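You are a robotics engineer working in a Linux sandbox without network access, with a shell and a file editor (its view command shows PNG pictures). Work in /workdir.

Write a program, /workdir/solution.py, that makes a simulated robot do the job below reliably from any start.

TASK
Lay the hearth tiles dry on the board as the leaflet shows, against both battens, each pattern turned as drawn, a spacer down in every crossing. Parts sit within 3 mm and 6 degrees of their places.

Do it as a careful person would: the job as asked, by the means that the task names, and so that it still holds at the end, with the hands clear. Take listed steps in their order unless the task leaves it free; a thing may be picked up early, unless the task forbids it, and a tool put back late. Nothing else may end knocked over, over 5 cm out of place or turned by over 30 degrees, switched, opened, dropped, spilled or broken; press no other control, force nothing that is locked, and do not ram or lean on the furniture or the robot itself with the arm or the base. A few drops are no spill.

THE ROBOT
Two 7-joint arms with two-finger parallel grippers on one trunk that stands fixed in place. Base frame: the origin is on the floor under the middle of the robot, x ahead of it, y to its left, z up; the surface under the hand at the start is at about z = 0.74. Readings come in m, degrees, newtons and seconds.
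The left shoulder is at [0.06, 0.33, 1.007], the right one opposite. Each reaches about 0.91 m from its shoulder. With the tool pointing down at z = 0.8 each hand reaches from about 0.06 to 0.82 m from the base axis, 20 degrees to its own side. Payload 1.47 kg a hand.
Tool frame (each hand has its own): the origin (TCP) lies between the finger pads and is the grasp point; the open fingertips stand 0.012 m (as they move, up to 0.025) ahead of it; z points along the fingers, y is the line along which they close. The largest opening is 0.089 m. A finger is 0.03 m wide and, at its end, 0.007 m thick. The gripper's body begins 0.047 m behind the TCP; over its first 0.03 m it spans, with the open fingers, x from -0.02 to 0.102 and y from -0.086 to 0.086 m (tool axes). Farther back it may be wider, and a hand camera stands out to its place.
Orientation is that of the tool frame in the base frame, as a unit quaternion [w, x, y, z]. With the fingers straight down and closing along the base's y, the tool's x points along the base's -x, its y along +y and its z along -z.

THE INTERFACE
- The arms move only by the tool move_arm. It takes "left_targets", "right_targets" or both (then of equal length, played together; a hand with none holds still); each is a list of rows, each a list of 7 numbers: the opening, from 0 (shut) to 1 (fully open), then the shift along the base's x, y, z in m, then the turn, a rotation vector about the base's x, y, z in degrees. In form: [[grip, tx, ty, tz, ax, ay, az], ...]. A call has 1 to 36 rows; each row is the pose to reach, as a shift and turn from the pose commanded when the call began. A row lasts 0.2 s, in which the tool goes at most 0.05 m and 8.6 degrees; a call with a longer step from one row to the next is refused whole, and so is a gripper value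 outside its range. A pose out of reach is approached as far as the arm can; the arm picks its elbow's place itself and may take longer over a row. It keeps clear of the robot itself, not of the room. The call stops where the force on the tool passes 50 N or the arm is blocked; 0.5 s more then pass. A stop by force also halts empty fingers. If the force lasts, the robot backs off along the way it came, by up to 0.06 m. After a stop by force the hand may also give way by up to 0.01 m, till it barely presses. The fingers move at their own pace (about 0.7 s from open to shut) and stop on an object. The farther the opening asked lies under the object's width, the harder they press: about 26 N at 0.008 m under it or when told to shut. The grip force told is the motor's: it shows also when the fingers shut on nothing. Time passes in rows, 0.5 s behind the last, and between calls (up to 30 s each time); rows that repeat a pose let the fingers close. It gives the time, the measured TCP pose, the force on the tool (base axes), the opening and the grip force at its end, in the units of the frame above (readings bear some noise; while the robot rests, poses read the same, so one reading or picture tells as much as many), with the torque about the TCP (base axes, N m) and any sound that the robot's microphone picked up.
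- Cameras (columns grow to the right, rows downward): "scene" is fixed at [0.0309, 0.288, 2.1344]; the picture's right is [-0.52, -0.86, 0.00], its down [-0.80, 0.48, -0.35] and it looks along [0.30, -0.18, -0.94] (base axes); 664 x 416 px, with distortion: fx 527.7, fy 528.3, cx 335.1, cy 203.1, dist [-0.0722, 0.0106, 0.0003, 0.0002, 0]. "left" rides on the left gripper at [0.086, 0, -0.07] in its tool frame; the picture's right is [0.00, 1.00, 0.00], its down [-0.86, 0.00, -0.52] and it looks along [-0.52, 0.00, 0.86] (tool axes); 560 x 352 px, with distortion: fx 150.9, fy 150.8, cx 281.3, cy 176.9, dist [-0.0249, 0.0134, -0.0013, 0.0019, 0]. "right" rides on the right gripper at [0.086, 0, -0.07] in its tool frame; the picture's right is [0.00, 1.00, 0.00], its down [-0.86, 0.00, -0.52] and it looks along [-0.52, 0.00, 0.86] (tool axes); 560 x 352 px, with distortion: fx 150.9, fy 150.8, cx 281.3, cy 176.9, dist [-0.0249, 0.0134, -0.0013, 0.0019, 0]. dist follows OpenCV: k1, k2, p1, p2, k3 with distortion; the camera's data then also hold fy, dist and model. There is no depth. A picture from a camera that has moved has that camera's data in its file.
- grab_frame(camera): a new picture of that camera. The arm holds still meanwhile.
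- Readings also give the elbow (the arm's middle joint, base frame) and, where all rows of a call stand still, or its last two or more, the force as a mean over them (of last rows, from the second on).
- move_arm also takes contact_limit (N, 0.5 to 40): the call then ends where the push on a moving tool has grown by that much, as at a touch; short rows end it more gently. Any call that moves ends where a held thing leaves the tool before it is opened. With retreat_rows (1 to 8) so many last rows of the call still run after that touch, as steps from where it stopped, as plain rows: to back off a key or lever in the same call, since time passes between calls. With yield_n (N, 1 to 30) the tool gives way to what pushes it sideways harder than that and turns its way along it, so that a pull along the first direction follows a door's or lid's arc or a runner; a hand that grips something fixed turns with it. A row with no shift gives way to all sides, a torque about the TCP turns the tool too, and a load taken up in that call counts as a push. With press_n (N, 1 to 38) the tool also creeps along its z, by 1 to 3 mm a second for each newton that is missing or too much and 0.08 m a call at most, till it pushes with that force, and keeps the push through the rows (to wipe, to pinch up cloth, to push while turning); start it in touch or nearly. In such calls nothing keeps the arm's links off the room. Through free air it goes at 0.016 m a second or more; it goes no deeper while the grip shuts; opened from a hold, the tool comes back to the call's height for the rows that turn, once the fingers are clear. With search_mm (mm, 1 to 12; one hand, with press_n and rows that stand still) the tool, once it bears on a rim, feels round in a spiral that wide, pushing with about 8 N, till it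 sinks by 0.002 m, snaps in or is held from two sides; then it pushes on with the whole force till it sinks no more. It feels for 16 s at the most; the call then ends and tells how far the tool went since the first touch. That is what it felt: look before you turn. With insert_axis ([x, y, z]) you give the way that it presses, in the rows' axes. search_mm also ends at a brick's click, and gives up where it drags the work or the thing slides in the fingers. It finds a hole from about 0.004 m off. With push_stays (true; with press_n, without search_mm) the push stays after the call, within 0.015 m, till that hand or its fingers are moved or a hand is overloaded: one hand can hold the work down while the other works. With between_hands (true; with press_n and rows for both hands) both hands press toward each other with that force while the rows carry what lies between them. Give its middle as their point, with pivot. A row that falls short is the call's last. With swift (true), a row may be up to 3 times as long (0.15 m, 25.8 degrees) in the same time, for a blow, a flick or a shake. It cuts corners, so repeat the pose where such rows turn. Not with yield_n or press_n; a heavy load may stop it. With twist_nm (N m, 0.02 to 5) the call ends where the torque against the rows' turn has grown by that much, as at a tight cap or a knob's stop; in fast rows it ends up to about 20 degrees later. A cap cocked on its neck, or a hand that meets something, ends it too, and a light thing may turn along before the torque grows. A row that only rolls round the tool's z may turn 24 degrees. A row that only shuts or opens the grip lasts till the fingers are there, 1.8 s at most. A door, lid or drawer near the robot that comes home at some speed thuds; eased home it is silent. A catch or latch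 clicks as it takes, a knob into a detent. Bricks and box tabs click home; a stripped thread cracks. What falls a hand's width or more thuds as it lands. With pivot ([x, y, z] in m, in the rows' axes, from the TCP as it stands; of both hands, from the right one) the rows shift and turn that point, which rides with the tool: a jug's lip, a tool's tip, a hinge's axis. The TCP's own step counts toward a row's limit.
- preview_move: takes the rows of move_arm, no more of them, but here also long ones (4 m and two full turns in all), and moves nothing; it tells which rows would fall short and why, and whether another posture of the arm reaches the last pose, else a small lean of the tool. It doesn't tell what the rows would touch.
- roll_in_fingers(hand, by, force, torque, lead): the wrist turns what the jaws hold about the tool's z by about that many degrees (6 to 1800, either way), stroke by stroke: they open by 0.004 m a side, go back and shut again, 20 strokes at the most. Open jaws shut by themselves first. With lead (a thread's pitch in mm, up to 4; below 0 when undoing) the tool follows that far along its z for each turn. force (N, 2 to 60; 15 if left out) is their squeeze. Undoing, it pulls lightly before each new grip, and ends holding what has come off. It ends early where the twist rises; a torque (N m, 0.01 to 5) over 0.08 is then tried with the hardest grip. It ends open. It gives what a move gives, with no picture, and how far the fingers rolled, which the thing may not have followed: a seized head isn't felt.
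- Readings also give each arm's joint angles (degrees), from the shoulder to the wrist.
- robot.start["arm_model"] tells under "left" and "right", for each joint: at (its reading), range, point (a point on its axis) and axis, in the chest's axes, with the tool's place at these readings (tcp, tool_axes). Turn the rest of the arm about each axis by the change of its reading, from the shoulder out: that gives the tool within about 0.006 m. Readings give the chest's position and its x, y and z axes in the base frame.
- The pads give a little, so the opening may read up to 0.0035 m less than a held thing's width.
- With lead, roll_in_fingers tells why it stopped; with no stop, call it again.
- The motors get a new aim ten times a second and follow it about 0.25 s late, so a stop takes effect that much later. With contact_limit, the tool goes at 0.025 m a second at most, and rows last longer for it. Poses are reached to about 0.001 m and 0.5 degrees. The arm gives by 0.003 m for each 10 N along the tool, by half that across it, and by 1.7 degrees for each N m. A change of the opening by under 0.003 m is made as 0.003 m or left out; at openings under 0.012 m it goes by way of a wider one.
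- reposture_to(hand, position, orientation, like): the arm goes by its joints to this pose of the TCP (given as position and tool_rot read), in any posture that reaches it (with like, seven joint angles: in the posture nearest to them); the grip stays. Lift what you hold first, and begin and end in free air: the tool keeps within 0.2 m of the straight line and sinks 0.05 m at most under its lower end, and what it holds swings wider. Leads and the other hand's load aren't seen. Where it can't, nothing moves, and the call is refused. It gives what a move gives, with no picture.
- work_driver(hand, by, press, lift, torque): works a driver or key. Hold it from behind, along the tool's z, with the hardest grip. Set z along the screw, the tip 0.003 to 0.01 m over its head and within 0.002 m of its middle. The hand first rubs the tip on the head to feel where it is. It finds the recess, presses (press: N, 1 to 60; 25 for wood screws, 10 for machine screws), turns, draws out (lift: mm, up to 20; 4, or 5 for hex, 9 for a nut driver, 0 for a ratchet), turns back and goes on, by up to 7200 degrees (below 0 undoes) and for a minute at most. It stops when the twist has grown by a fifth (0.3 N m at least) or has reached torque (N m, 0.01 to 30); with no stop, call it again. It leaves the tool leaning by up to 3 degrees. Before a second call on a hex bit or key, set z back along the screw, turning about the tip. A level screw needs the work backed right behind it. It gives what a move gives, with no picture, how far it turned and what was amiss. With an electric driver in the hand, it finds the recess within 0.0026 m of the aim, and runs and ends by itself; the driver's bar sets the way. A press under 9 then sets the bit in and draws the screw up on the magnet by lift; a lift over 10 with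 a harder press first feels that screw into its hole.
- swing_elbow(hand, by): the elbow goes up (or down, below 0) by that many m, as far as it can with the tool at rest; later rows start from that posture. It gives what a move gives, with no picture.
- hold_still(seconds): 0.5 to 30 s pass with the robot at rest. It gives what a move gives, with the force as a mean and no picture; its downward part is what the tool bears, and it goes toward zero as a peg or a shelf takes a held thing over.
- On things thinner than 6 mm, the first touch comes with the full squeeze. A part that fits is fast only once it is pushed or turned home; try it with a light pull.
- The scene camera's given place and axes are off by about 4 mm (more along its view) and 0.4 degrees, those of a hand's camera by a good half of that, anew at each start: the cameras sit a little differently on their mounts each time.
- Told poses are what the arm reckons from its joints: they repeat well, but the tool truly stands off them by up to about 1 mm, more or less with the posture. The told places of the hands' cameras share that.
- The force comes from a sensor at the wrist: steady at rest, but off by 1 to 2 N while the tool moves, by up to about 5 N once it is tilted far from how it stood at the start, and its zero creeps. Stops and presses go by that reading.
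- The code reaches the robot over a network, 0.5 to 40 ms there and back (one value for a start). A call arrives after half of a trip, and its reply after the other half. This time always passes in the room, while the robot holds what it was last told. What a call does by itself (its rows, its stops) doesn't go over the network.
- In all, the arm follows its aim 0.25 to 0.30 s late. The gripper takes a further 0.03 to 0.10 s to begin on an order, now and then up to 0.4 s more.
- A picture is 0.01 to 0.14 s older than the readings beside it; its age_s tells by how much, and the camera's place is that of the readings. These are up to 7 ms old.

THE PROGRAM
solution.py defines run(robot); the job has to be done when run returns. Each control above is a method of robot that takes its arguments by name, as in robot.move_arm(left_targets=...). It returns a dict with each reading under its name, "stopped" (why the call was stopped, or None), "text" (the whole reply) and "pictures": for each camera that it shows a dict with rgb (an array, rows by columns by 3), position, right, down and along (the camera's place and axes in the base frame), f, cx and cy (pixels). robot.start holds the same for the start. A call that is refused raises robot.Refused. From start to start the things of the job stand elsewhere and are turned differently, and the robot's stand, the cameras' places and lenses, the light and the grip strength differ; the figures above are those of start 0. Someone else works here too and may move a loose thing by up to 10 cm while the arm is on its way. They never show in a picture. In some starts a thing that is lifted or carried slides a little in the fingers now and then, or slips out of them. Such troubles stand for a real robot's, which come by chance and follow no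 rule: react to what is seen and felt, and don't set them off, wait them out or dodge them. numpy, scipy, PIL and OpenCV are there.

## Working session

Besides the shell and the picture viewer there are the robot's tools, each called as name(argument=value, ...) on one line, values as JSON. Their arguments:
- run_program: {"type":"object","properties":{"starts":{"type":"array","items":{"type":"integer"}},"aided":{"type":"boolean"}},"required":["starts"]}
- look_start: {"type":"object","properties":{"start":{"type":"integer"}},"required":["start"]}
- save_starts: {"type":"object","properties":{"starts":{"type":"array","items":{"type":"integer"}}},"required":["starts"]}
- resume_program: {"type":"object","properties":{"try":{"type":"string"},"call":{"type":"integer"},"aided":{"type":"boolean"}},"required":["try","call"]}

Start 0 reads:
time: 0.0
left_position: [0.4226, 0.1888, 1.0837]
left_tool_rot: [0.0, 0.0, 1.0, 0.0]
left_contact_force: [0.0, 0.0, 0.0]
left_moment: [0.0, 0.0, 0.0]
left_opening: 0.0888
left_gripper_force: 0.0
left_joint angles: [77.2, -26.2, -43.9, 114.7, -17.9, 85.1, -142.0]
left_elbow: [0.074, 0.431, 1.2869]
right_position: [0.3698, -0.1288, 1.0817]
right_tool_rot: [0.0, 0.0, 1.0, 0.0]
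right_contact_force: [0.0, 0.0, 0.0]
right_moment: [0.0, 0.0, 0.0]
right_opening: 0.0888
right_gripper_force: 0.0
right_joint angles: [62.2, -23.4, -23.2, 118.9, -9.1, 82.9, -138.1]
right_elbow: [0.0448, -0.403, 1.295]
chest position: [-0.0, 0.0001, 1.007]
chest axes: [[1.0, 0.0, 0.0], [0.0, 1.0, 0.0], [0.0, 0.0, 1.0]]
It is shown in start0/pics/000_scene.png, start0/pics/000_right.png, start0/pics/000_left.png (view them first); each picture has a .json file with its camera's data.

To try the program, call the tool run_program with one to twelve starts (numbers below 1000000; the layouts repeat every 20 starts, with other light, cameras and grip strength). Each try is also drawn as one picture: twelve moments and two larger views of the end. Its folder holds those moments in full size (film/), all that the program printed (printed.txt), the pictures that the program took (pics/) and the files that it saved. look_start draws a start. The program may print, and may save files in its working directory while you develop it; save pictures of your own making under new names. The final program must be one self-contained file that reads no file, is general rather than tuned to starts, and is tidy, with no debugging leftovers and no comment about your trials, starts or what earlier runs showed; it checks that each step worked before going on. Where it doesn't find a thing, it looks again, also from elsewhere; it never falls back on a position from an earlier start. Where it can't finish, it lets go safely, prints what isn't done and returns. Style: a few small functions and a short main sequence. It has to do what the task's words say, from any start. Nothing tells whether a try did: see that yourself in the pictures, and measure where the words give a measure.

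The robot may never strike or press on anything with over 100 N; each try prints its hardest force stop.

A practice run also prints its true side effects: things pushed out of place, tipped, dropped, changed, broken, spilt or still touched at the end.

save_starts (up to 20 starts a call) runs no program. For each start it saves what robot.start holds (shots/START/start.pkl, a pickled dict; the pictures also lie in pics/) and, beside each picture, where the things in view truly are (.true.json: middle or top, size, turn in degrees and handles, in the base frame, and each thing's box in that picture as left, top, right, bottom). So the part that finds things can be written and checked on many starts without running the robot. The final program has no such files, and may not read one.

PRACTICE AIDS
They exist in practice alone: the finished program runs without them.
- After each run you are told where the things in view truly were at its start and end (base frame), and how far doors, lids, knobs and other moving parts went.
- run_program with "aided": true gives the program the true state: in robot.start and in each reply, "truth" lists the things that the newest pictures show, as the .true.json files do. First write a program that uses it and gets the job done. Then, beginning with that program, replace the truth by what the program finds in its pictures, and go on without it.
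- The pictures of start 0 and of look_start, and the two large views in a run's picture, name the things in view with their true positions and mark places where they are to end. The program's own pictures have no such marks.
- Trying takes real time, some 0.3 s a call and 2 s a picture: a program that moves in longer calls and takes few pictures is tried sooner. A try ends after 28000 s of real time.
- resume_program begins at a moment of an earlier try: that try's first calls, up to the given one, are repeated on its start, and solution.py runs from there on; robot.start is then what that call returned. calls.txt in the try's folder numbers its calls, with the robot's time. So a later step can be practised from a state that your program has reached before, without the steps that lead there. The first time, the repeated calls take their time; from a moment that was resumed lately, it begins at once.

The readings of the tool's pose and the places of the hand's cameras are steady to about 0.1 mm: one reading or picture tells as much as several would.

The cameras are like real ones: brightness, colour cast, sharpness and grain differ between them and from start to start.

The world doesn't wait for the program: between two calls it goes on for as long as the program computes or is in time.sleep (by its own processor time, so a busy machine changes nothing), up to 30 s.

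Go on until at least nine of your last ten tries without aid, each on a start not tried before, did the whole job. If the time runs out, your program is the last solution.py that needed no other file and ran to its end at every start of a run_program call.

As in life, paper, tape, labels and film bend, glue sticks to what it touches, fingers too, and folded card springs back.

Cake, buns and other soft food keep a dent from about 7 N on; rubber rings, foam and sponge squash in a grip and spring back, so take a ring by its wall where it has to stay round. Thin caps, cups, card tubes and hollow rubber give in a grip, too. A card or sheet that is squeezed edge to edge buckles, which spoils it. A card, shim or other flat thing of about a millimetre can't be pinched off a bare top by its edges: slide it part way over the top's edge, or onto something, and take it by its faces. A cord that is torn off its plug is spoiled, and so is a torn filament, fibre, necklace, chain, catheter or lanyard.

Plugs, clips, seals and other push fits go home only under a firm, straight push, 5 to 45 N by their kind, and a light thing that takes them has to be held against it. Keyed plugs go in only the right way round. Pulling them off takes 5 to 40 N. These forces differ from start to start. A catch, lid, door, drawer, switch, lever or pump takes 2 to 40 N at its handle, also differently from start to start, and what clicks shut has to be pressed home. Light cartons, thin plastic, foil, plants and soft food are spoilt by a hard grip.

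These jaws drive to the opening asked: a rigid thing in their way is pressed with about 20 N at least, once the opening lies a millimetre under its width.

```bash
cd /workdir; ls -laR . | head -50; cat start0/pics/*.json; nproc; python3 -c "import cv2, scipy, numpy; print(cv2.__version__, scipy.__version__, numpy.__version__)"
```

```text
.:
total 16
drwxr-xr-x  4 agent agent 4096 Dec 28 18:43 .
drwxr-xr-x 22 root  root  4096 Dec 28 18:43 ..
drwxr-xr-x  2 agent agent 4096 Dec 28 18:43 pics
drwxr-xr-x  3 agent agent 4096 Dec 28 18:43 start0

./pics:
total 8
drwxr-xr-x 2 agent agent 4096 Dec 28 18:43 .
drwxr-xr-x 4 agent agent 4096 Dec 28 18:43 ..

./start0:
total 12
drwxr-xr-x 3 agent agent 4096 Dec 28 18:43 .
drwxr-xr-x 4 agent agent 4096 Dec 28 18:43 ..
drwxr-xr-x 2 agent agent 4096 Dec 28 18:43 pics

./start0/pics:
total 1024
drwxr-xr-x 2 agent agent   4096 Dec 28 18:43 .
drwxr-xr-x 3 agent agent   4096 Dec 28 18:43 ..
-rw-r--r-- 1 agent agent    271 Jan  1  1970 000_left.json
-rw-r--r-- 1 agent agent 300553 Jan  1  1970 000_left.png
-rw-r--r-- 1 agent agent    275 Jan  1  1970 000_right.json
-rw-r--r-- 1 agent agent 331633 Jan  1  1970 000_right.png
-rw-r--r-- 1 agent agent    276 Jan  1  1970 000_scene.json
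-rw-r--r-- 1 agent agent 391267 Jan  1  1970 000_scene.png
{"position": [0.3361, 0.1888, 1.154], "right": [-0.0005, 1.0, -0.0003], "down": [0.8555, 0.0006, 0.5178], "along": [0.5178, 0.0, -0.8555], "f": 150.9, "cx": 281.3, "cy": 176.9, "fy": 150.8, "dist": [-0.0249, 0.0134, -0.0013, 0.0019, 0], "model": "radial", "age_s": 0.048}{"position": [0.2837, -0.1291, 1.152], "right": [0.0003, 1.0, -0.0013], "down": [0.8548, 0.0005, 0.5189], "along": [0.5189, -0.0013, -0.8548], "f": 150.9, "cx": 281.3, "cy": 176.9, "fy": 150.8, "dist": [-0.0249, 0.0134, -0.0013, 0.0019, 0], "model": "radial", "age_s": 0.048}{"position": [0.0309, 0.288, 2.1344], "right": [-0.5172, -0.8558, 0.0], "down": [-0.8022, 0.4848, -0.3484], "along": [0.2982, -0.1802, -0.9373], "f": 527.7, "cx": 335.1, "cy": 203.1, "fy": 528.3, "dist": [-0.0722, 0.0106, 0.0003, 0.0002, 0], "model": "radial", "age_s": 0.027}2
4.12.0 1.16.1 2.3.5
```

View /workdir/start0/pics/000_scene.png

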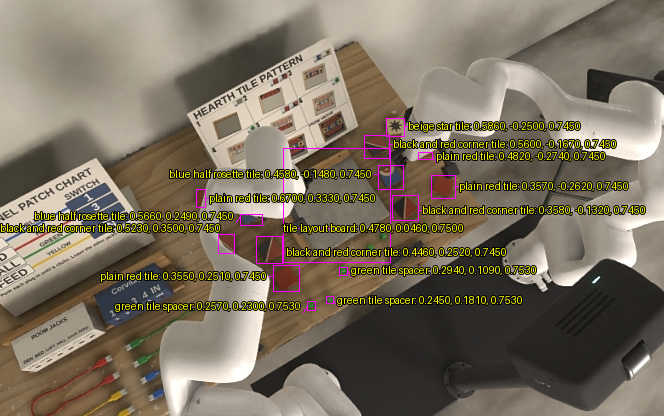

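View /workdir/start0/pics/000_right.png

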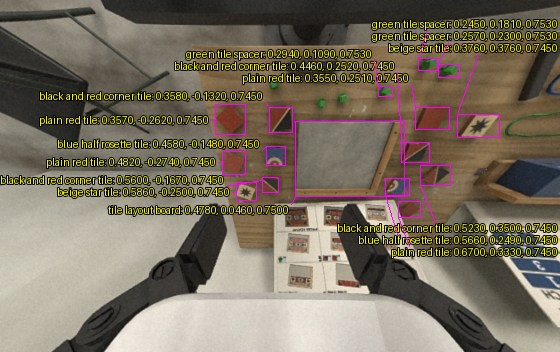

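View /workdir/start0/pics/000_left.png

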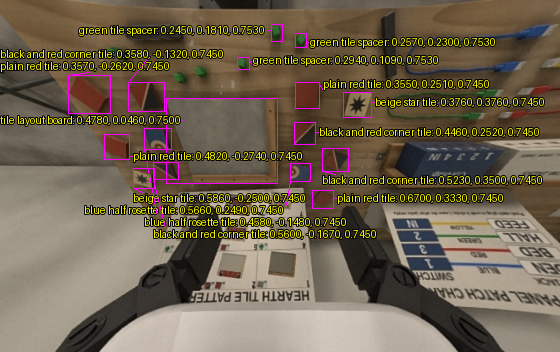

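save_starts(starts=[0,1,2,3,4,5,6,7,8,9,10,11,12,13,14,15,16,17,18,19])

```text
shots/0: start.pkl, pics/000_scene.true.json, pics/000_right.true.json, pics/000_left.true.json
shots/1: start.pkl, pics/000_scene.true.json, pics/000_right.true.json, pics/000_left.true.json
shots/2: start.pkl, pics/000_scene.true.json, pics/000_right.true.json, pics/000_left.true.json
shots/3: start.pkl, pics/000_scene.true.json, pics/000_right.true.json, pics/000_left.true.json
shots/4: start.pkl, pics/000_scene.true.json, pics/000_right.true.json, pics/000_left.true.json
shots/5: start.pkl, pics/000_scene.true.json, pics/000_right.true.json, pics/000_left.true.json
shots/6: start.pkl, pics/000_scene.true.json, pics/000_right.true.json, pics/000_left.true.json
shots/7: start.pkl, pics/000_scene.true.json, pics/000_right.true.json, pics/000_left.true.json
shots/8: start.pkl, pics/000_scene.true.json, pics/000_right.true.json, pics/000_left.true.json
shots/9: start.pkl, pics/000_scene.true.json, pics/000_right.true.json, pics/000_left.true.json
shots/10: start.pkl, pics/000_scene.true.json, pics/000_right.true.json, pics/000_left.true.json
shots/11: start.pkl, pics/000_scene.true.json, pics/000_right.true.json, pics/000_left.true.json
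shots/12: start.pkl, pics/000_scene.true.json, pics/000_right.true.json, pics/000_left.true.json
shots/13: start.pkl, pics/000_scene.true.json, pics/000_right.true.json, pics/000_left.true.json
shots/14: start.pkl, pics/000_scene.true.json, pics/000_right.true.json, pics/000_left.true.json
shots/15: start.pkl, pics/000_scene.true.json, pics/000_right.true.json, pics/000_left.true.json
shots/16: start.pkl, pics/000_scene.true.json, pics/000_right.true.json, pics/000_left.true.json
shots/17: start.pkl, pics/000_scene.true.json, pics/000_right.true.json, pics/000_left.true.json
shots/18: start.pkl, pics/000_scene.true.json, pics/000_right.true.json, pics/000_left.true.json
shots/19: start.pkl, pics/000_scene.true.json, pics/000_right.true.json, pics/000_left.true.json
```

```bash
cd /workdir; ls -R shots/0; cat shots/0/pics/000_scene.true.json; echo; cat shots/0/pics/000_right.true.json; echo; python3 -c "
import pickle
d=pickle.load(open('shots/0/start.pkl','rb'))
for k,v in d.items():
    if k=='pictures':
        for c,p in v.items(): print(c,{a:(b.shape if hasattr(b,'shape') else b) for a,b in p.items()})
    else: print(k,':',v)
"
```

```text
shots/0:
pics
start.pkl

shots/0/pics:
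000_left.json
000_left.png
000_left.true.json
000_right.json
000_right.png
000_right.true.json
000_scene.json
000_scene.png
000_scene.true.json
{"time_s": 0.0, "things": [{"name": "tile layout board", "centre": [0.478, 0.046, 0.75], "size": [0.26, 0.232, 0.02], "yaw": -90.0, "tilt": 0, "foot_top_z": [0.74, 0.76], "box": [283, 148, 390, 262]}, {"name": "black and red corner tile", "centre": [0.523, 0.35, 0.745], "size": [0.052, 0.052, 0.011], "yaw": -25.0, "tilt": 0, "foot_top_z": [0.74, 0.751], "box": [218, 234, 234, 253]}, {"name": "plain red tile", "centre": [0.355, 0.251, 0.745], "size": [0.052, 0.052, 0.011], "yaw": 1.0, "tilt": 0, "foot_top_z": [0.74, 0.751], "box": [273, 265, 299, 291]}, {"name": "plain red tile", "centre": [0.357, -0.262, 0.745], "size": [0.052, 0.052, 0.011], "yaw": 128.0, "tilt": 0, "foot_top_z": [0.74, 0.751], "box": [431, 175, 455, 198]}, {"name": "black and red corner tile", "centre": [0.358, -0.132, 0.745], "size": [0.052, 0.052, 0.011], "yaw": -82.0, "tilt": 0, "foot_top_z": [0.74, 0.751], "box": [392, 195, 418, 220]}, {"name": "beige star tile", "centre": [0.586, -0.25, 0.745], "size": [0.052, 0.052, 0.011], "yaw": -114.0, "tilt": 0, "foot_top_z": [0.74, 0.751], "box": [386, 118, 404, 136]}, {"name": "blue half rosette tile", "centre": [0.566, 0.249, 0.745], "size": [0.052, 0.052, 0.011], "yaw": -100.0, "tilt": 0, "foot_top_z": [0.74, 0.751], "box": [240, 214, 262, 225]}, {"name": "blue half rosette tile", "centre": [0.458, -0.148, 0.745], "size": [0.052, 0.052, 0.011], "yaw": -5.0, "tilt": 0, "foot_top_z": [0.74, 0.751], "box": [378, 165, 403, 189]}, {"name": "beige star tile", "centre": [0.376, 0.376, 0.745], "size": [0.052, 0.052, 0.011], "yaw": -93.0, "tilt": 0, "foot_top_z": [0.74, 0.751]}, {"name": "black and red corner tile", "centre":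 [0.446, 0.252, 0.745], "size": [0.052, 0.052, 0.011], "yaw": -88.0, "tilt": 0, "foot_top_z": [0.74, 0.751], "box": [256, 236, 282, 263]}, {"name": "plain red tile", "centre": [0.67, 0.333, 0.745], "size": [0.052, 0.052, 0.011], "yaw": -31.0, "tilt": 0, "foot_top_z": [0.74, 0.751], "box": [196, 189, 205, 207]}, {"name": "plain red tile", "centre": [0.482, -0.274, 0.745], "size": [0.052, 0.052, 0.011], "yaw": -117.0, "tilt": 0, "foot_top_z": [0.74, 0.751], "box": [418, 152, 432, 159]}, {"name": "black and red corner tile", "centre": [0.56, -0.167, 0.745], "size": [0.052, 0.052, 0.011], "yaw": -2.0, "tilt": 0, "foot_top_z": [0.74, 0.751], "box": [364, 135, 389, 158]}, {"name": "green tile spacer", "centre": [0.257, 0.23, 0.753], "size": [0.022, 0.022, 0.026], "yaw": -125.0, "tilt": 0, "foot_top_z": [0.74, 0.766], "box": [307, 301, 315, 310]}, {"name": "green tile spacer", "centre": [0.245, 0.181, 0.753], "size": [0.022, 0.022, 0.026], "yaw": 20.0, "tilt": 0, "foot_top_z": [0.74, 0.766], "box": [326, 296, 333, 303]}, {"name": "green tile spacer", "centre": [0.294, 0.109, 0.753], "size": [0.022, 0.022, 0.026], "yaw": 68.0, "tilt": 0, "foot_top_z": [0.74, 0.766], "box": [339, 267, 347, 275]}]}
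{"time_s": 0.0, "things": [{"name": "tile layout board", "centre": [0.478, 0.046, 0.75], "size": [0.26, 0.232, 0.02], "yaw": -90.0, "tilt": 0, "foot_top_z": [0.74, 0.76], "box": [295, 121, 404, 196]}, {"name": "black and red corner tile", "centre": [0.523, 0.35, 0.745], "size": [0.052, 0.052, 0.011], "yaw": -25.0, "tilt": 0, "foot_top_z": [0.74, 0.751], "box": [420, 165, 450, 185]}, {"name": "plain red tile", "centre": [0.355, 0.251, 0.745], "size": [0.052, 0.052, 0.011], "yaw": 1.0, "tilt": 0, "foot_top_z": [0.74, 0.751], "box": [415, 107, 449, 129]}, {"name": "plain red tile", "centre": [0.357, -0.262, 0.745], "size": [0.052, 0.052, 0.011], "yaw": 128.0, "tilt": 0, "foot_top_z": [0.74, 0.751], "box": [215, 104, 245, 134]}, {"name": "black and red corner tile", "centre": [0.358, -0.132, 0.745], "size": [0.052, 0.052, 0.011], "yaw": -82.0, "tilt": 0, "foot_top_z": [0.74, 0.751], "box": [269, 107, 292, 132]}, {"name": "beige star tile", "centre": [0.586, -0.25, 0.745], "size": [0.052, 0.052, 0.011], "yaw": -114.0, "tilt": 0, "foot_top_z": [0.74, 0.751], "box": [236, 182, 256, 200]}, {"name": "blue half rosette tile", "centre": [0.566, 0.249, 0.745], "size": [0.052, 0.052, 0.011], "yaw": -100.0, "tilt": 0, "foot_top_z": [0.74, 0.751], "box": [385, 178, 409, 195]}, {"name": "blue half rosette tile", "centre": [0.458, -0.148, 0.745], "size": [0.052, 0.052, 0.011], "yaw": -5.0, "tilt": 0, "foot_top_z": [0.74, 0.751], "box": [266, 146, 285, 165]}, {"name": "beige star tile", "centre": [0.376, 0.376, 0.745], "size": [0.052, 0.052, 0.011], "yaw": -93.0, "tilt": 0, "foot_top_z": [0.74, 0.751], "box": [457, 114, 499, 137]}, {"name": "black and red corner tile", "centre": [0.446, 0.252, 0.745], "size": [0.052, 0.052, 0.011], "yaw": -88.0, "tilt": 0, "foot_top_z": [0.74, 0.751], "box":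 [401, 142, 429, 162]}, {"name": "plain red tile", "centre": [0.67, 0.333, 0.745], "size": [0.052, 0.052, 0.011], "yaw": -31.0, "tilt": 0, "foot_top_z": [0.74, 0.751], "box": [398, 201, 420, 217]}, {"name": "plain red tile", "centre": [0.482, -0.274, 0.745], "size": [0.052, 0.052, 0.011], "yaw": -117.0, "tilt": 0, "foot_top_z": [0.74, 0.751], "box": [222, 151, 245, 174]}, {"name": "black and red corner tile", "centre": [0.56, -0.167, 0.745], "size": [0.052, 0.052, 0.011], "yaw": -2.0, "tilt": 0, "foot_top_z": [0.74, 0.751], "box": [262, 177, 278, 192]}, {"name": "green tile spacer", "centre": [0.257, 0.23, 0.753], "size": [0.022, 0.022, 0.026], "yaw": -125.0, "tilt": 0, "foot_top_z": [0.74, 0.766], "box": [438, 64, 459, 77]}, {"name": "green tile spacer", "centre": [0.245, 0.181, 0.753], "size": [0.022, 0.022, 0.026], "yaw": 20.0, "tilt": 0, "foot_top_z": [0.74, 0.766], "box": [418, 58, 437, 70]}, {"name": "green tile spacer", "centre": [0.294, 0.109, 0.753], "size": [0.022, 0.022, 0.026], "yaw": 68.0, "tilt": 0, "foot_top_z": [0.74, 0.766], "box": [378, 86, 392, 96]}]}
stopped : None
text : time: 0.0
left_position: [0.4226, 0.1888, 1.0837]
left_tool_rot: [0.0, 0.0, 1.0, 0.0]
left_contact_force: [0.0, 0.0, 0.0]
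left_moment: [0.0, 0.0, 0.0]
left_opening: 0.0888
left_gripper_force: 0.0
left_joint angles: [77.2, -26.2, -43.9, 114.7, -17.9, 85.1, -142.0]
left_elbow: [0.074, 0.431, 1.2869]
right_position: [0.3698, -0.1288, 1.0817]
right_tool_rot: [0.0, 0.0, 1.0, 0.0]
right_contact_force: [0.0, 0.0, 0.0]
right_moment: [0.0, 0.0, 0.0]
right_opening: 0.0888
right_gripper_force: 0.0
right_joint angles: [62.2, -23.4, -23.2, 118.9, -9.1, 82.9, -138.1]
right_elbow: [0.0448, -0.403, 1.295]
chest position: [-0.0, 0.0001, 1.007]
chest axes: [[1.0, 0.0, 0.0], [0.0, 1.0, 0.0], [0.0, 0.0, 1.0]]
time : 0.0
left_position : [0.4226, 0.1888, 1.0837]
left_tool_rot : [0.0, 0.0, 1.0, 0.0]
left_contact_force : [0.0, 0.0, 0.0]
left_moment : [0.0, 0.0, 0.0]
left_opening : 0.0888
left_gripper_force : 0.0
left_joint angles : [77.2, -26.2, -43.9, 114.7, -17.9, 85.1, -142.0]
left_elbow : [0.074, 0.431, 1.2869]
right_position : [0.3698, -0.1288, 1.0817]
right_tool_rot : [0.0, 0.0, 1.0, 0.0]
right_contact_force : [0.0, 0.0, 0.0]
right_moment : [0.0, 0.0, 0.0]
right_opening : 0.0888
right_gripper_force : 0.0
right_joint angles : [62.2, -23.4, -23.2, 118.9, -9.1, 82.9, -138.1]
right_elbow : [0.0448, -0.403, 1.295]
chest position : [-0.0, 0.0001, 1.007]
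chest axes : [[1.0, 0.0, 0.0], [0.0, 1.0, 0.0], [0.0, 0.0, 1.0]]
scene {'position': (3,), 'right': (3,), 'down': (3,), 'along': (3,), 'f': 527.7, 'cx': 335.1, 'cy': 203.1, 'fy': 528.3, 'dist': (5,), 'model': 'radial', 'age_s': 0.027, 'rgb': (416, 664, 3)}
right {'position': (3,), 'right': (3,), 'down': (3,), 'along': (3,), 'f': 150.9, 'cx': 281.3, 'cy': 176.9, 'fy': 150.8, 'dist': (5,), 'model': 'radial', 'age_s': 0.048, 'rgb': (352, 560, 3)}
left {'position': (3,), 'right': (3,), 'down': (3,), 'along': (3,), 'f': 150.9, 'cx': 281.3, 'cy': 176.9, 'fy': 150.8, 'dist': (5,), 'model': 'radial', 'age_s': 0.048, 'rgb': (352, 560, 3)}
arm_model : {'left': {'at': [77.23, -26.15, -43.88, 114.71, -17.85, 85.08, -141.95], 'range': [[-175.0, 175.0], [-116.0, 118.0], [-175.0, 175.0], [-3.0, 181.0], [-175.0, 175.0], [-95.0, 178.0], [-175.0, 175.0]], 'point': [[0.06, 0.33, 0.0], [0.06, 0.33, 0.0], [0.0315, 0.4559, 0.263], [0.0745, 0.4309, 0.2797], [0.3629, 0.2354, 0.3235], [0.3629, 0.2354, 0.3235], [0.4227, 0.1886, 0.2265]], 'axis': [[0.0, 0.0, -1.0], [0.9753, 0.221, 0.0], [0.0974, -0.4299, -0.8976], [0.5655, 0.7661, -0.3055], [-0.7847, 0.6138, 0.0865], [0.6161, 0.7877, -0.0001], [0.0007, -0.0004, 1.0]], 'slides': [False, False, False, False, False, False, False], 'tcp': [0.4226, 0.1887, 0.0767], 'tool_axes': [[-1.0, -0.0003, 0.0007], [-0.0003, 1.0, 0.0004], [-0.0007, 0.0004, -1.0]]}, 'right': {'at': [62.15, -23.39, -23.17, 118.9, -9.11, 82.88, -138.14], 'range': [[-175.0, 175.0], [-116.0, 118.0], [-175.0, 175.0], [-3.0, 181.0], [-175.0, 175.0], [-95.0, 178.0], [-175.0, 175.0]], 'point': [[0.06, -0.33, 0.0], [0.06, -0.33, 0.0], [0.0057, -0.4328, 0.2689], [0.0446, -0.4033, 0.2881], [0.313, -0.1794, 0.3215], [0.313, -0.1794, 0.3215], [0.3697, -0.1287, 0.2245]], 'axis': [[0.0, 0.0, 1.0],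 [-0.8842, 0.4671, 0.0], [-0.1854, -0.351, 0.9179], [-0.6442, 0.7488, 0.1562], [0.7393, 0.6619, -0.1241], [-0.6671, 0.7449, -0.0009], [0.0006, -0.0007, -1.0]], 'slides': [False, False, False, False, False, False, False], 'tcp': [0.3698, -0.1288, 0.0747], 'tool_axes': [[-1.0, 0.0002, -0.0006], [0.0002, 1.0, -0.0007], [0.0006, -0.0007, -1.0]]}}
```

```bash
cd /workdir; mkdir -p view; cat > /workdir/vw.py <<'E'
import pickle, cv2, numpy as np, sys
def load(s): return pickle.load(open(f'/workdir/shots/{s}/start.pkl','rb'))
def save(n,img): cv2.imwrite(f'/workdir/view/{n}.png',cv2.cvtColor(np.ascontiguousarray(img),cv2.COLOR_RGB2BGR))
E
python3 -c "
from vw import *
d=load(0)
for c in ['scene','left','right']:
    save('s0_'+c,cv2.resize(d['pictures'][c]['rgb'],None,fx=2.5,fy=2.5,interpolation=cv2.INTER_CUBIC))
"
```

```text
(no output)
```

View /workdir/view/s0_scene.png

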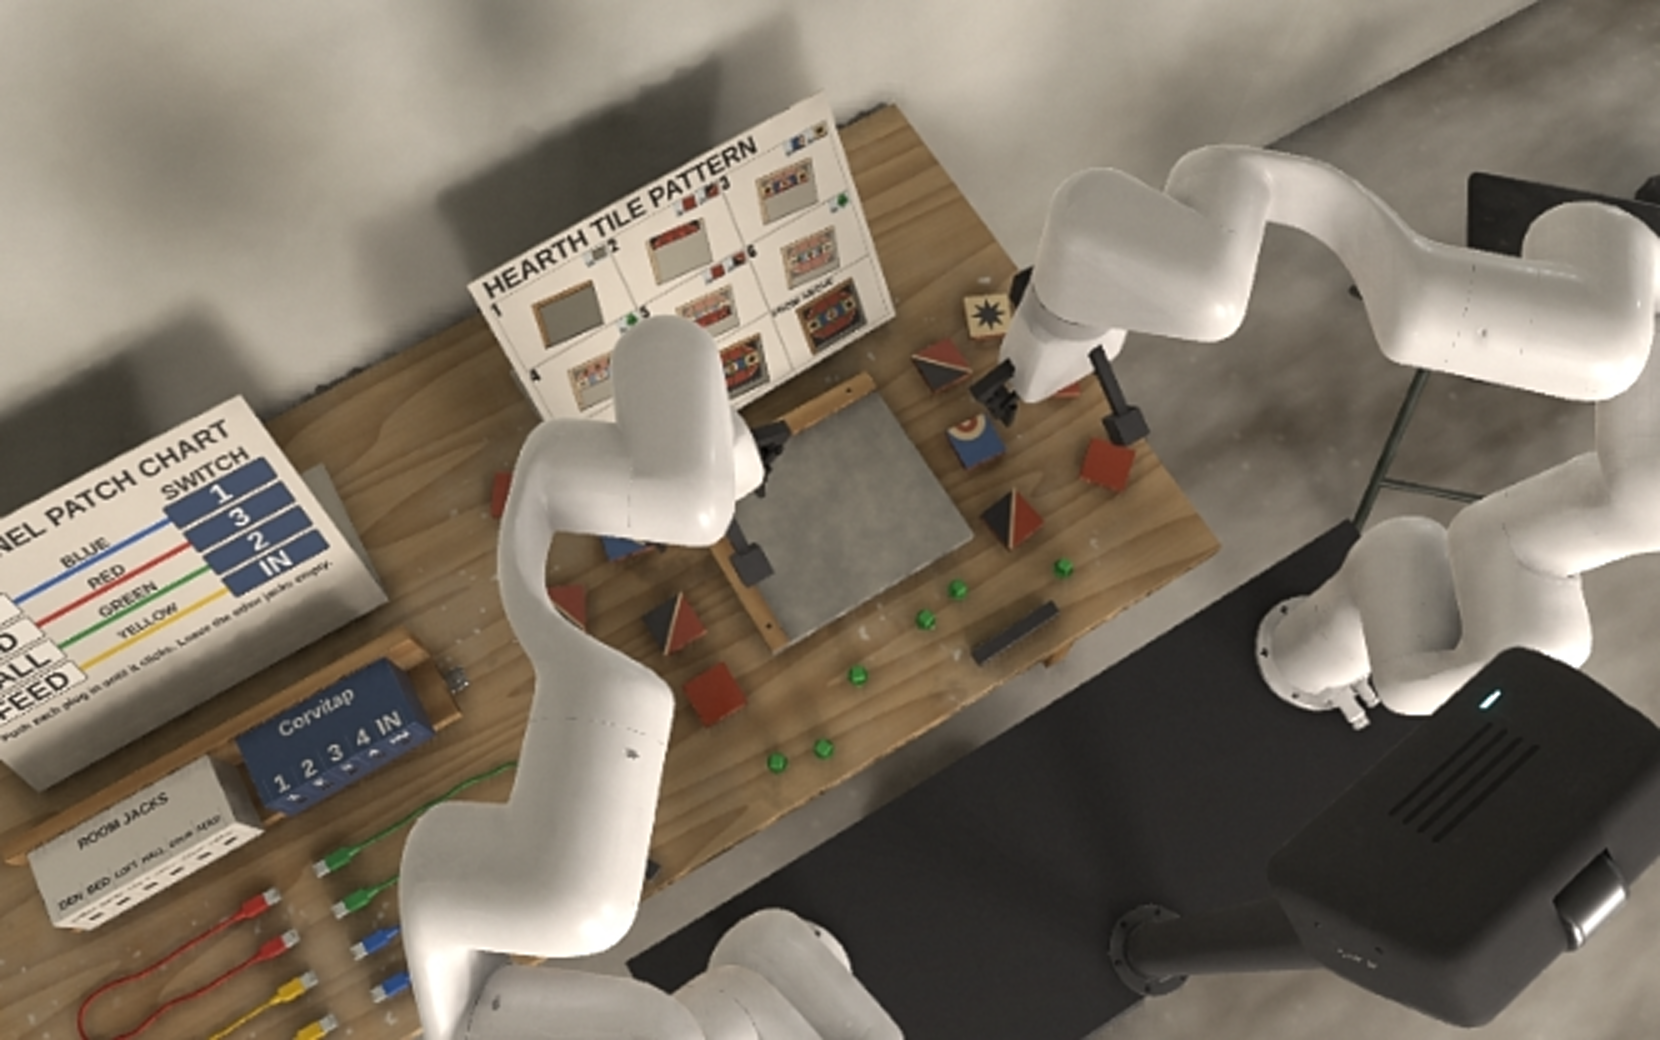

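View /workdir/view/s0_right.png

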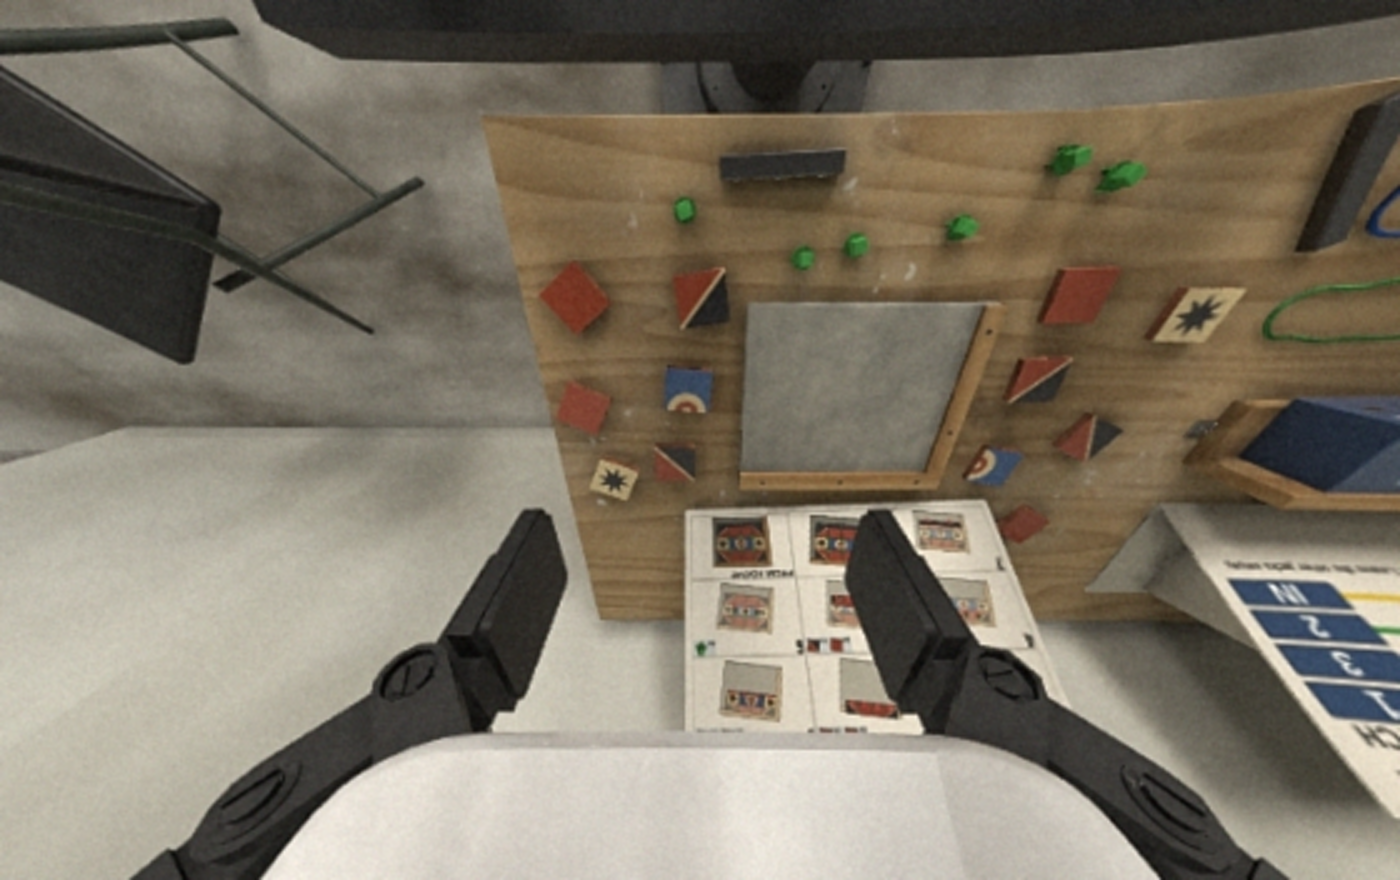

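```bash
cd /workdir; python3 -c "
from vw import *
for k in range(0,20,6):
    ims=[load(s)['pictures']['scene']['rgb'] for s in range(k,min(k+6,20))]
    ims=[cv2.putText(im.copy(),str(k+i),(5,25),0,1,(255,0,255),2) for i,im in enumerate(ims)]
    while len(ims)<6: ims.append(ims[0]*0)
    save(f'sc{k}',np.vstack([np.hstack(ims[i:i+2]) for i in (0,2,4)]))
"
python3 - <<'E'
import json,glob
for s in range(20):
    th={}
    for c in ['scene','left','right']:
        for t in json.load(open(f'/workdir/shots/{s}/pics/000_{c}.true.json'))['things']:
            th[(t['name'],tuple(t['centre']))]=t
    from collections import Counter
    print(s,dict(Counter(k[0] for k in th)))
    for t in th.values():
        if 'board' in t['name']: print('   ',t['centre'],t['size'],t['yaw'],t['foot_top_z'])
    print('   ',set(tuple(t['size']) for t in th.values()))
E
```

```text
0 {'tile layout board': 1, 'black and red corner tile': 4, 'plain red tile': 4, 'beige star tile': 2, 'blue half rosette tile': 2, 'green tile spacer': 3}
    [0.478, 0.046, 0.75] [0.26, 0.232, 0.02] -90.0 [0.74, 0.76]
    {(0.052, 0.052, 0.011), (0.022, 0.022, 0.026), (0.26, 0.232, 0.02)}
1 {'tile layout board': 1, 'black and red corner tile': 4, 'plain red tile': 4, 'beige star tile': 2, 'blue half rosette tile': 2, 'green tile spacer': 3}
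    [0.525, -0.019, 0.75] [0.26, 0.232, 0.02] -91.0 [0.74, 0.76]
    {(0.052, 0.052, 0.011), (0.022, 0.022, 0.026), (0.26, 0.232, 0.02)}
2 {'tile layout board': 1, 'black and red corner tile': 4, 'plain red tile': 4, 'beige star tile': 2, 'blue half rosette tile': 2, 'green tile spacer': 3}
    [0.533, -0.02, 0.75] [0.26, 0.232, 0.02] -87.0 [0.74, 0.76]
    {(0.052, 0.052, 0.011), (0.022, 0.022, 0.026), (0.26, 0.232, 0.02)}
3 {'tile layout board': 1, 'black and red corner tile': 4, 'plain red tile': 4, 'beige star tile': 2, 'blue half rosette tile': 2, 'green tile spacer': 3}
    [0.439, -0.071, 0.75] [0.26, 0.232, 0.02] -87.0 [0.74, 0.76]
    {(0.052, 0.052, 0.011), (0.022, 0.022, 0.026), (0.26, 0.232, 0.02)}
4 {'tile layout board': 1, 'black and red corner tile': 4, 'plain red tile': 4, 'beige star tile': 2, 'blue half rosette tile': 2, 'green tile spacer': 3}
    [0.585, -0.06, 0.75] [0.26, 0.232, 0.02] -86.0 [0.74, 0.76]
    {(0.052, 0.052, 0.011), (0.022, 0.022, 0.026), (0.26, 0.232, 0.02)}
5 {'tile layout board': 1, 'black and red corner tile': 4, 'plain red tile': 4, 'beige star tile': 2, 'blue half rosette tile': 2, 'green tile spacer': 3}
    [0.486, -0.124, 0.75] [0.26, 0.232, 0.02] -89.0 [0.74, 0.76]
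    {(0.052, 0.052, 0.011), (0.022, 0.022, 0.026), (0.26, 0.232, 0.02)}
6 {'tile layout board': 1, 'black and red corner tile': 4, 'plain red tile': 4, 'beige star tile': 2, 'blue half rosette tile': 2, 'green tile spacer': 3}
    [0.481, 0.037, 0.75] [0.26, 0.232, 0.02] -95.0 [0.74, 0.76]
    {(0.052, 0.052, 0.011), (0.022, 0.022, 0.026), (0.26, 0.232, 0.02)}
7 {'tile layout board': 1, 'black and red corner tile': 4, 'plain red tile': 4, 'beige star tile': 2, 'blue half rosette tile': 2, 'green tile spacer': 3}
    [0.549, -0.113, 0.75] [0.26, 0.232, 0.02] -91.0 [0.74, 0.76]
    {(0.052, 0.052, 0.011), (0.022, 0.022, 0.026), (0.26, 0.232, 0.02)}
8 {'tile layout board': 1, 'black and red corner tile': 4, 'plain red tile': 4, 'beige star tile': 2, 'blue half rosette tile': 2, 'green tile spacer': 3}
    [0.615, 0.09, 0.75] [0.26, 0.232, 0.02] -90.0 [0.74, 0.76]
    {(0.052, 0.052, 0.011), (0.022, 0.022, 0.026), (0.26, 0.232, 0.02)}
9 {'tile layout board': 1, 'black and red corner tile': 4, 'plain red tile': 4, 'beige star tile': 2, 'blue half rosette tile': 2, 'green tile spacer': 3}
    [0.464, 0.09, 0.75] [0.26, 0.232, 0.02] -86.0 [0.74, 0.76]
    {(0.052, 0.052, 0.011), (0.022, 0.022, 0.026), (0.26, 0.232, 0.02)}
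10 {'tile layout board': 1, 'black and red corner tile': 4, 'plain red tile': 4, 'beige star tile': 2, 'blue half rosette tile': 2, 'green tile spacer': 3}
    [0.463, -0.055, 0.75] [0.26, 0.232, 0.02] 5.0 [0.74, 0.76]
    {(0.052, 0.052, 0.011), (0.022, 0.022, 0.026), (0.26, 0.232, 0.02)}
11 {'tile layout board': 1, 'black and red corner tile': 4, 'plain red tile': 4, 'beige star tile': 2, 'blue half rosette tile': 2, 'green tile spacer': 3}
    [0.565, 0.04, 0.75] [0.26, 0.232, 0.02] -90.0 [0.74, 0.76]
    {(0.052, 0.052, 0.011), (0.022, 0.022, 0.026), (0.26, 0.232, 0.02)}
12 {'tile layout board': 1, 'black and red corner tile': 4, 'plain red tile': 4, 'beige star tile': 2, 'blue half rosette tile': 2, 'green tile spacer': 3}
    [0.527, -0.118, 0.75] [0.26, 0.232, 0.02] -91.0 [0.74, 0.76]
    {(0.052, 0.052, 0.011), (0.022, 0.022, 0.026), (0.26, 0.232, 0.02)}
13 {'tile layout board': 1, 'black and red corner tile': 4, 'plain red tile': 4, 'beige star tile': 2, 'blue half rosette tile': 2, 'green tile spacer': 3}
    [0.465, 0.04, 0.75] [0.26, 0.232, 0.02] -90.0 [0.74, 0.76]
    {(0.052, 0.052, 0.011), (0.022, 0.022, 0.026), (0.26, 0.232, 0.02)}
14 {'tile layout board': 1, 'black and red corner tile': 4, 'plain red tile': 4, 'beige star tile': 2, 'blue half rosette tile': 2, 'green tile spacer': 3}
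    [0.565, -0.06, 0.75] [0.26, 0.232, 0.02] -90.0 [0.74, 0.76]
    {(0.052, 0.052, 0.011), (0.022, 0.022, 0.026), (0.26, 0.232, 0.02)}
15 {'tile layout board': 1, 'black and red corner tile': 4, 'plain red tile': 4, 'beige star tile': 2, 'blue half rosette tile': 2, 'green tile spacer': 3}
    [0.564, -0.006, 0.75] [0.26, 0.232, 0.02] -92.0 [0.74, 0.76]
    {(0.052, 0.052, 0.011), (0.022, 0.022, 0.026), (0.26, 0.232, 0.02)}
16 {'tile layout board': 1, 'black and red corner tile': 4, 'plain red tile': 4, 'beige star tile': 2, 'blue half rosette tile': 2, 'green tile spacer': 3}
    [0.635, 0.052, 0.75] [0.26, 0.232, 0.02] -91.0 [0.74, 0.76]
    {(0.052, 0.052, 0.011), (0.022, 0.022, 0.026), (0.26, 0.232, 0.02)}
17 {'tile layout board': 1, 'black and red corner tile': 4, 'plain red tile': 4, 'beige star tile': 2, 'blue half rosette tile': 2, 'green tile spacer': 3}
    [0.602, -0.008, 0.75] [0.26, 0.232, 0.02] -94.0 [0.74, 0.76]
    {(0.052, 0.052, 0.011), (0.022, 0.022, 0.026), (0.26, 0.232, 0.02)}
18 {'tile layout board': 1, 'black and red corner tile': 4, 'plain red tile': 4, 'beige star tile': 2, 'blue half rosette tile': 2, 'green tile spacer': 3}
    [0.458, -0.01, 0.75] [0.26, 0.232, 0.02] -89.0 [0.74, 0.76]
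    {(0.052, 0.052, 0.011), (0.022, 0.022, 0.026), (0.26, 0.232, 0.02)}
19 {'tile layout board': 1, 'black and red corner tile': 4, 'plain red tile': 4, 'beige star tile': 2, 'blue half rosette tile': 2, 'green tile spacer': 3}
    [0.465, 0.09, 0.75] [0.26, 0.232, 0.02] -90.0 [0.74, 0.76]
    {(0.052, 0.052, 0.011), (0.022, 0.022, 0.026), (0.26, 0.232, 0.02)}
```

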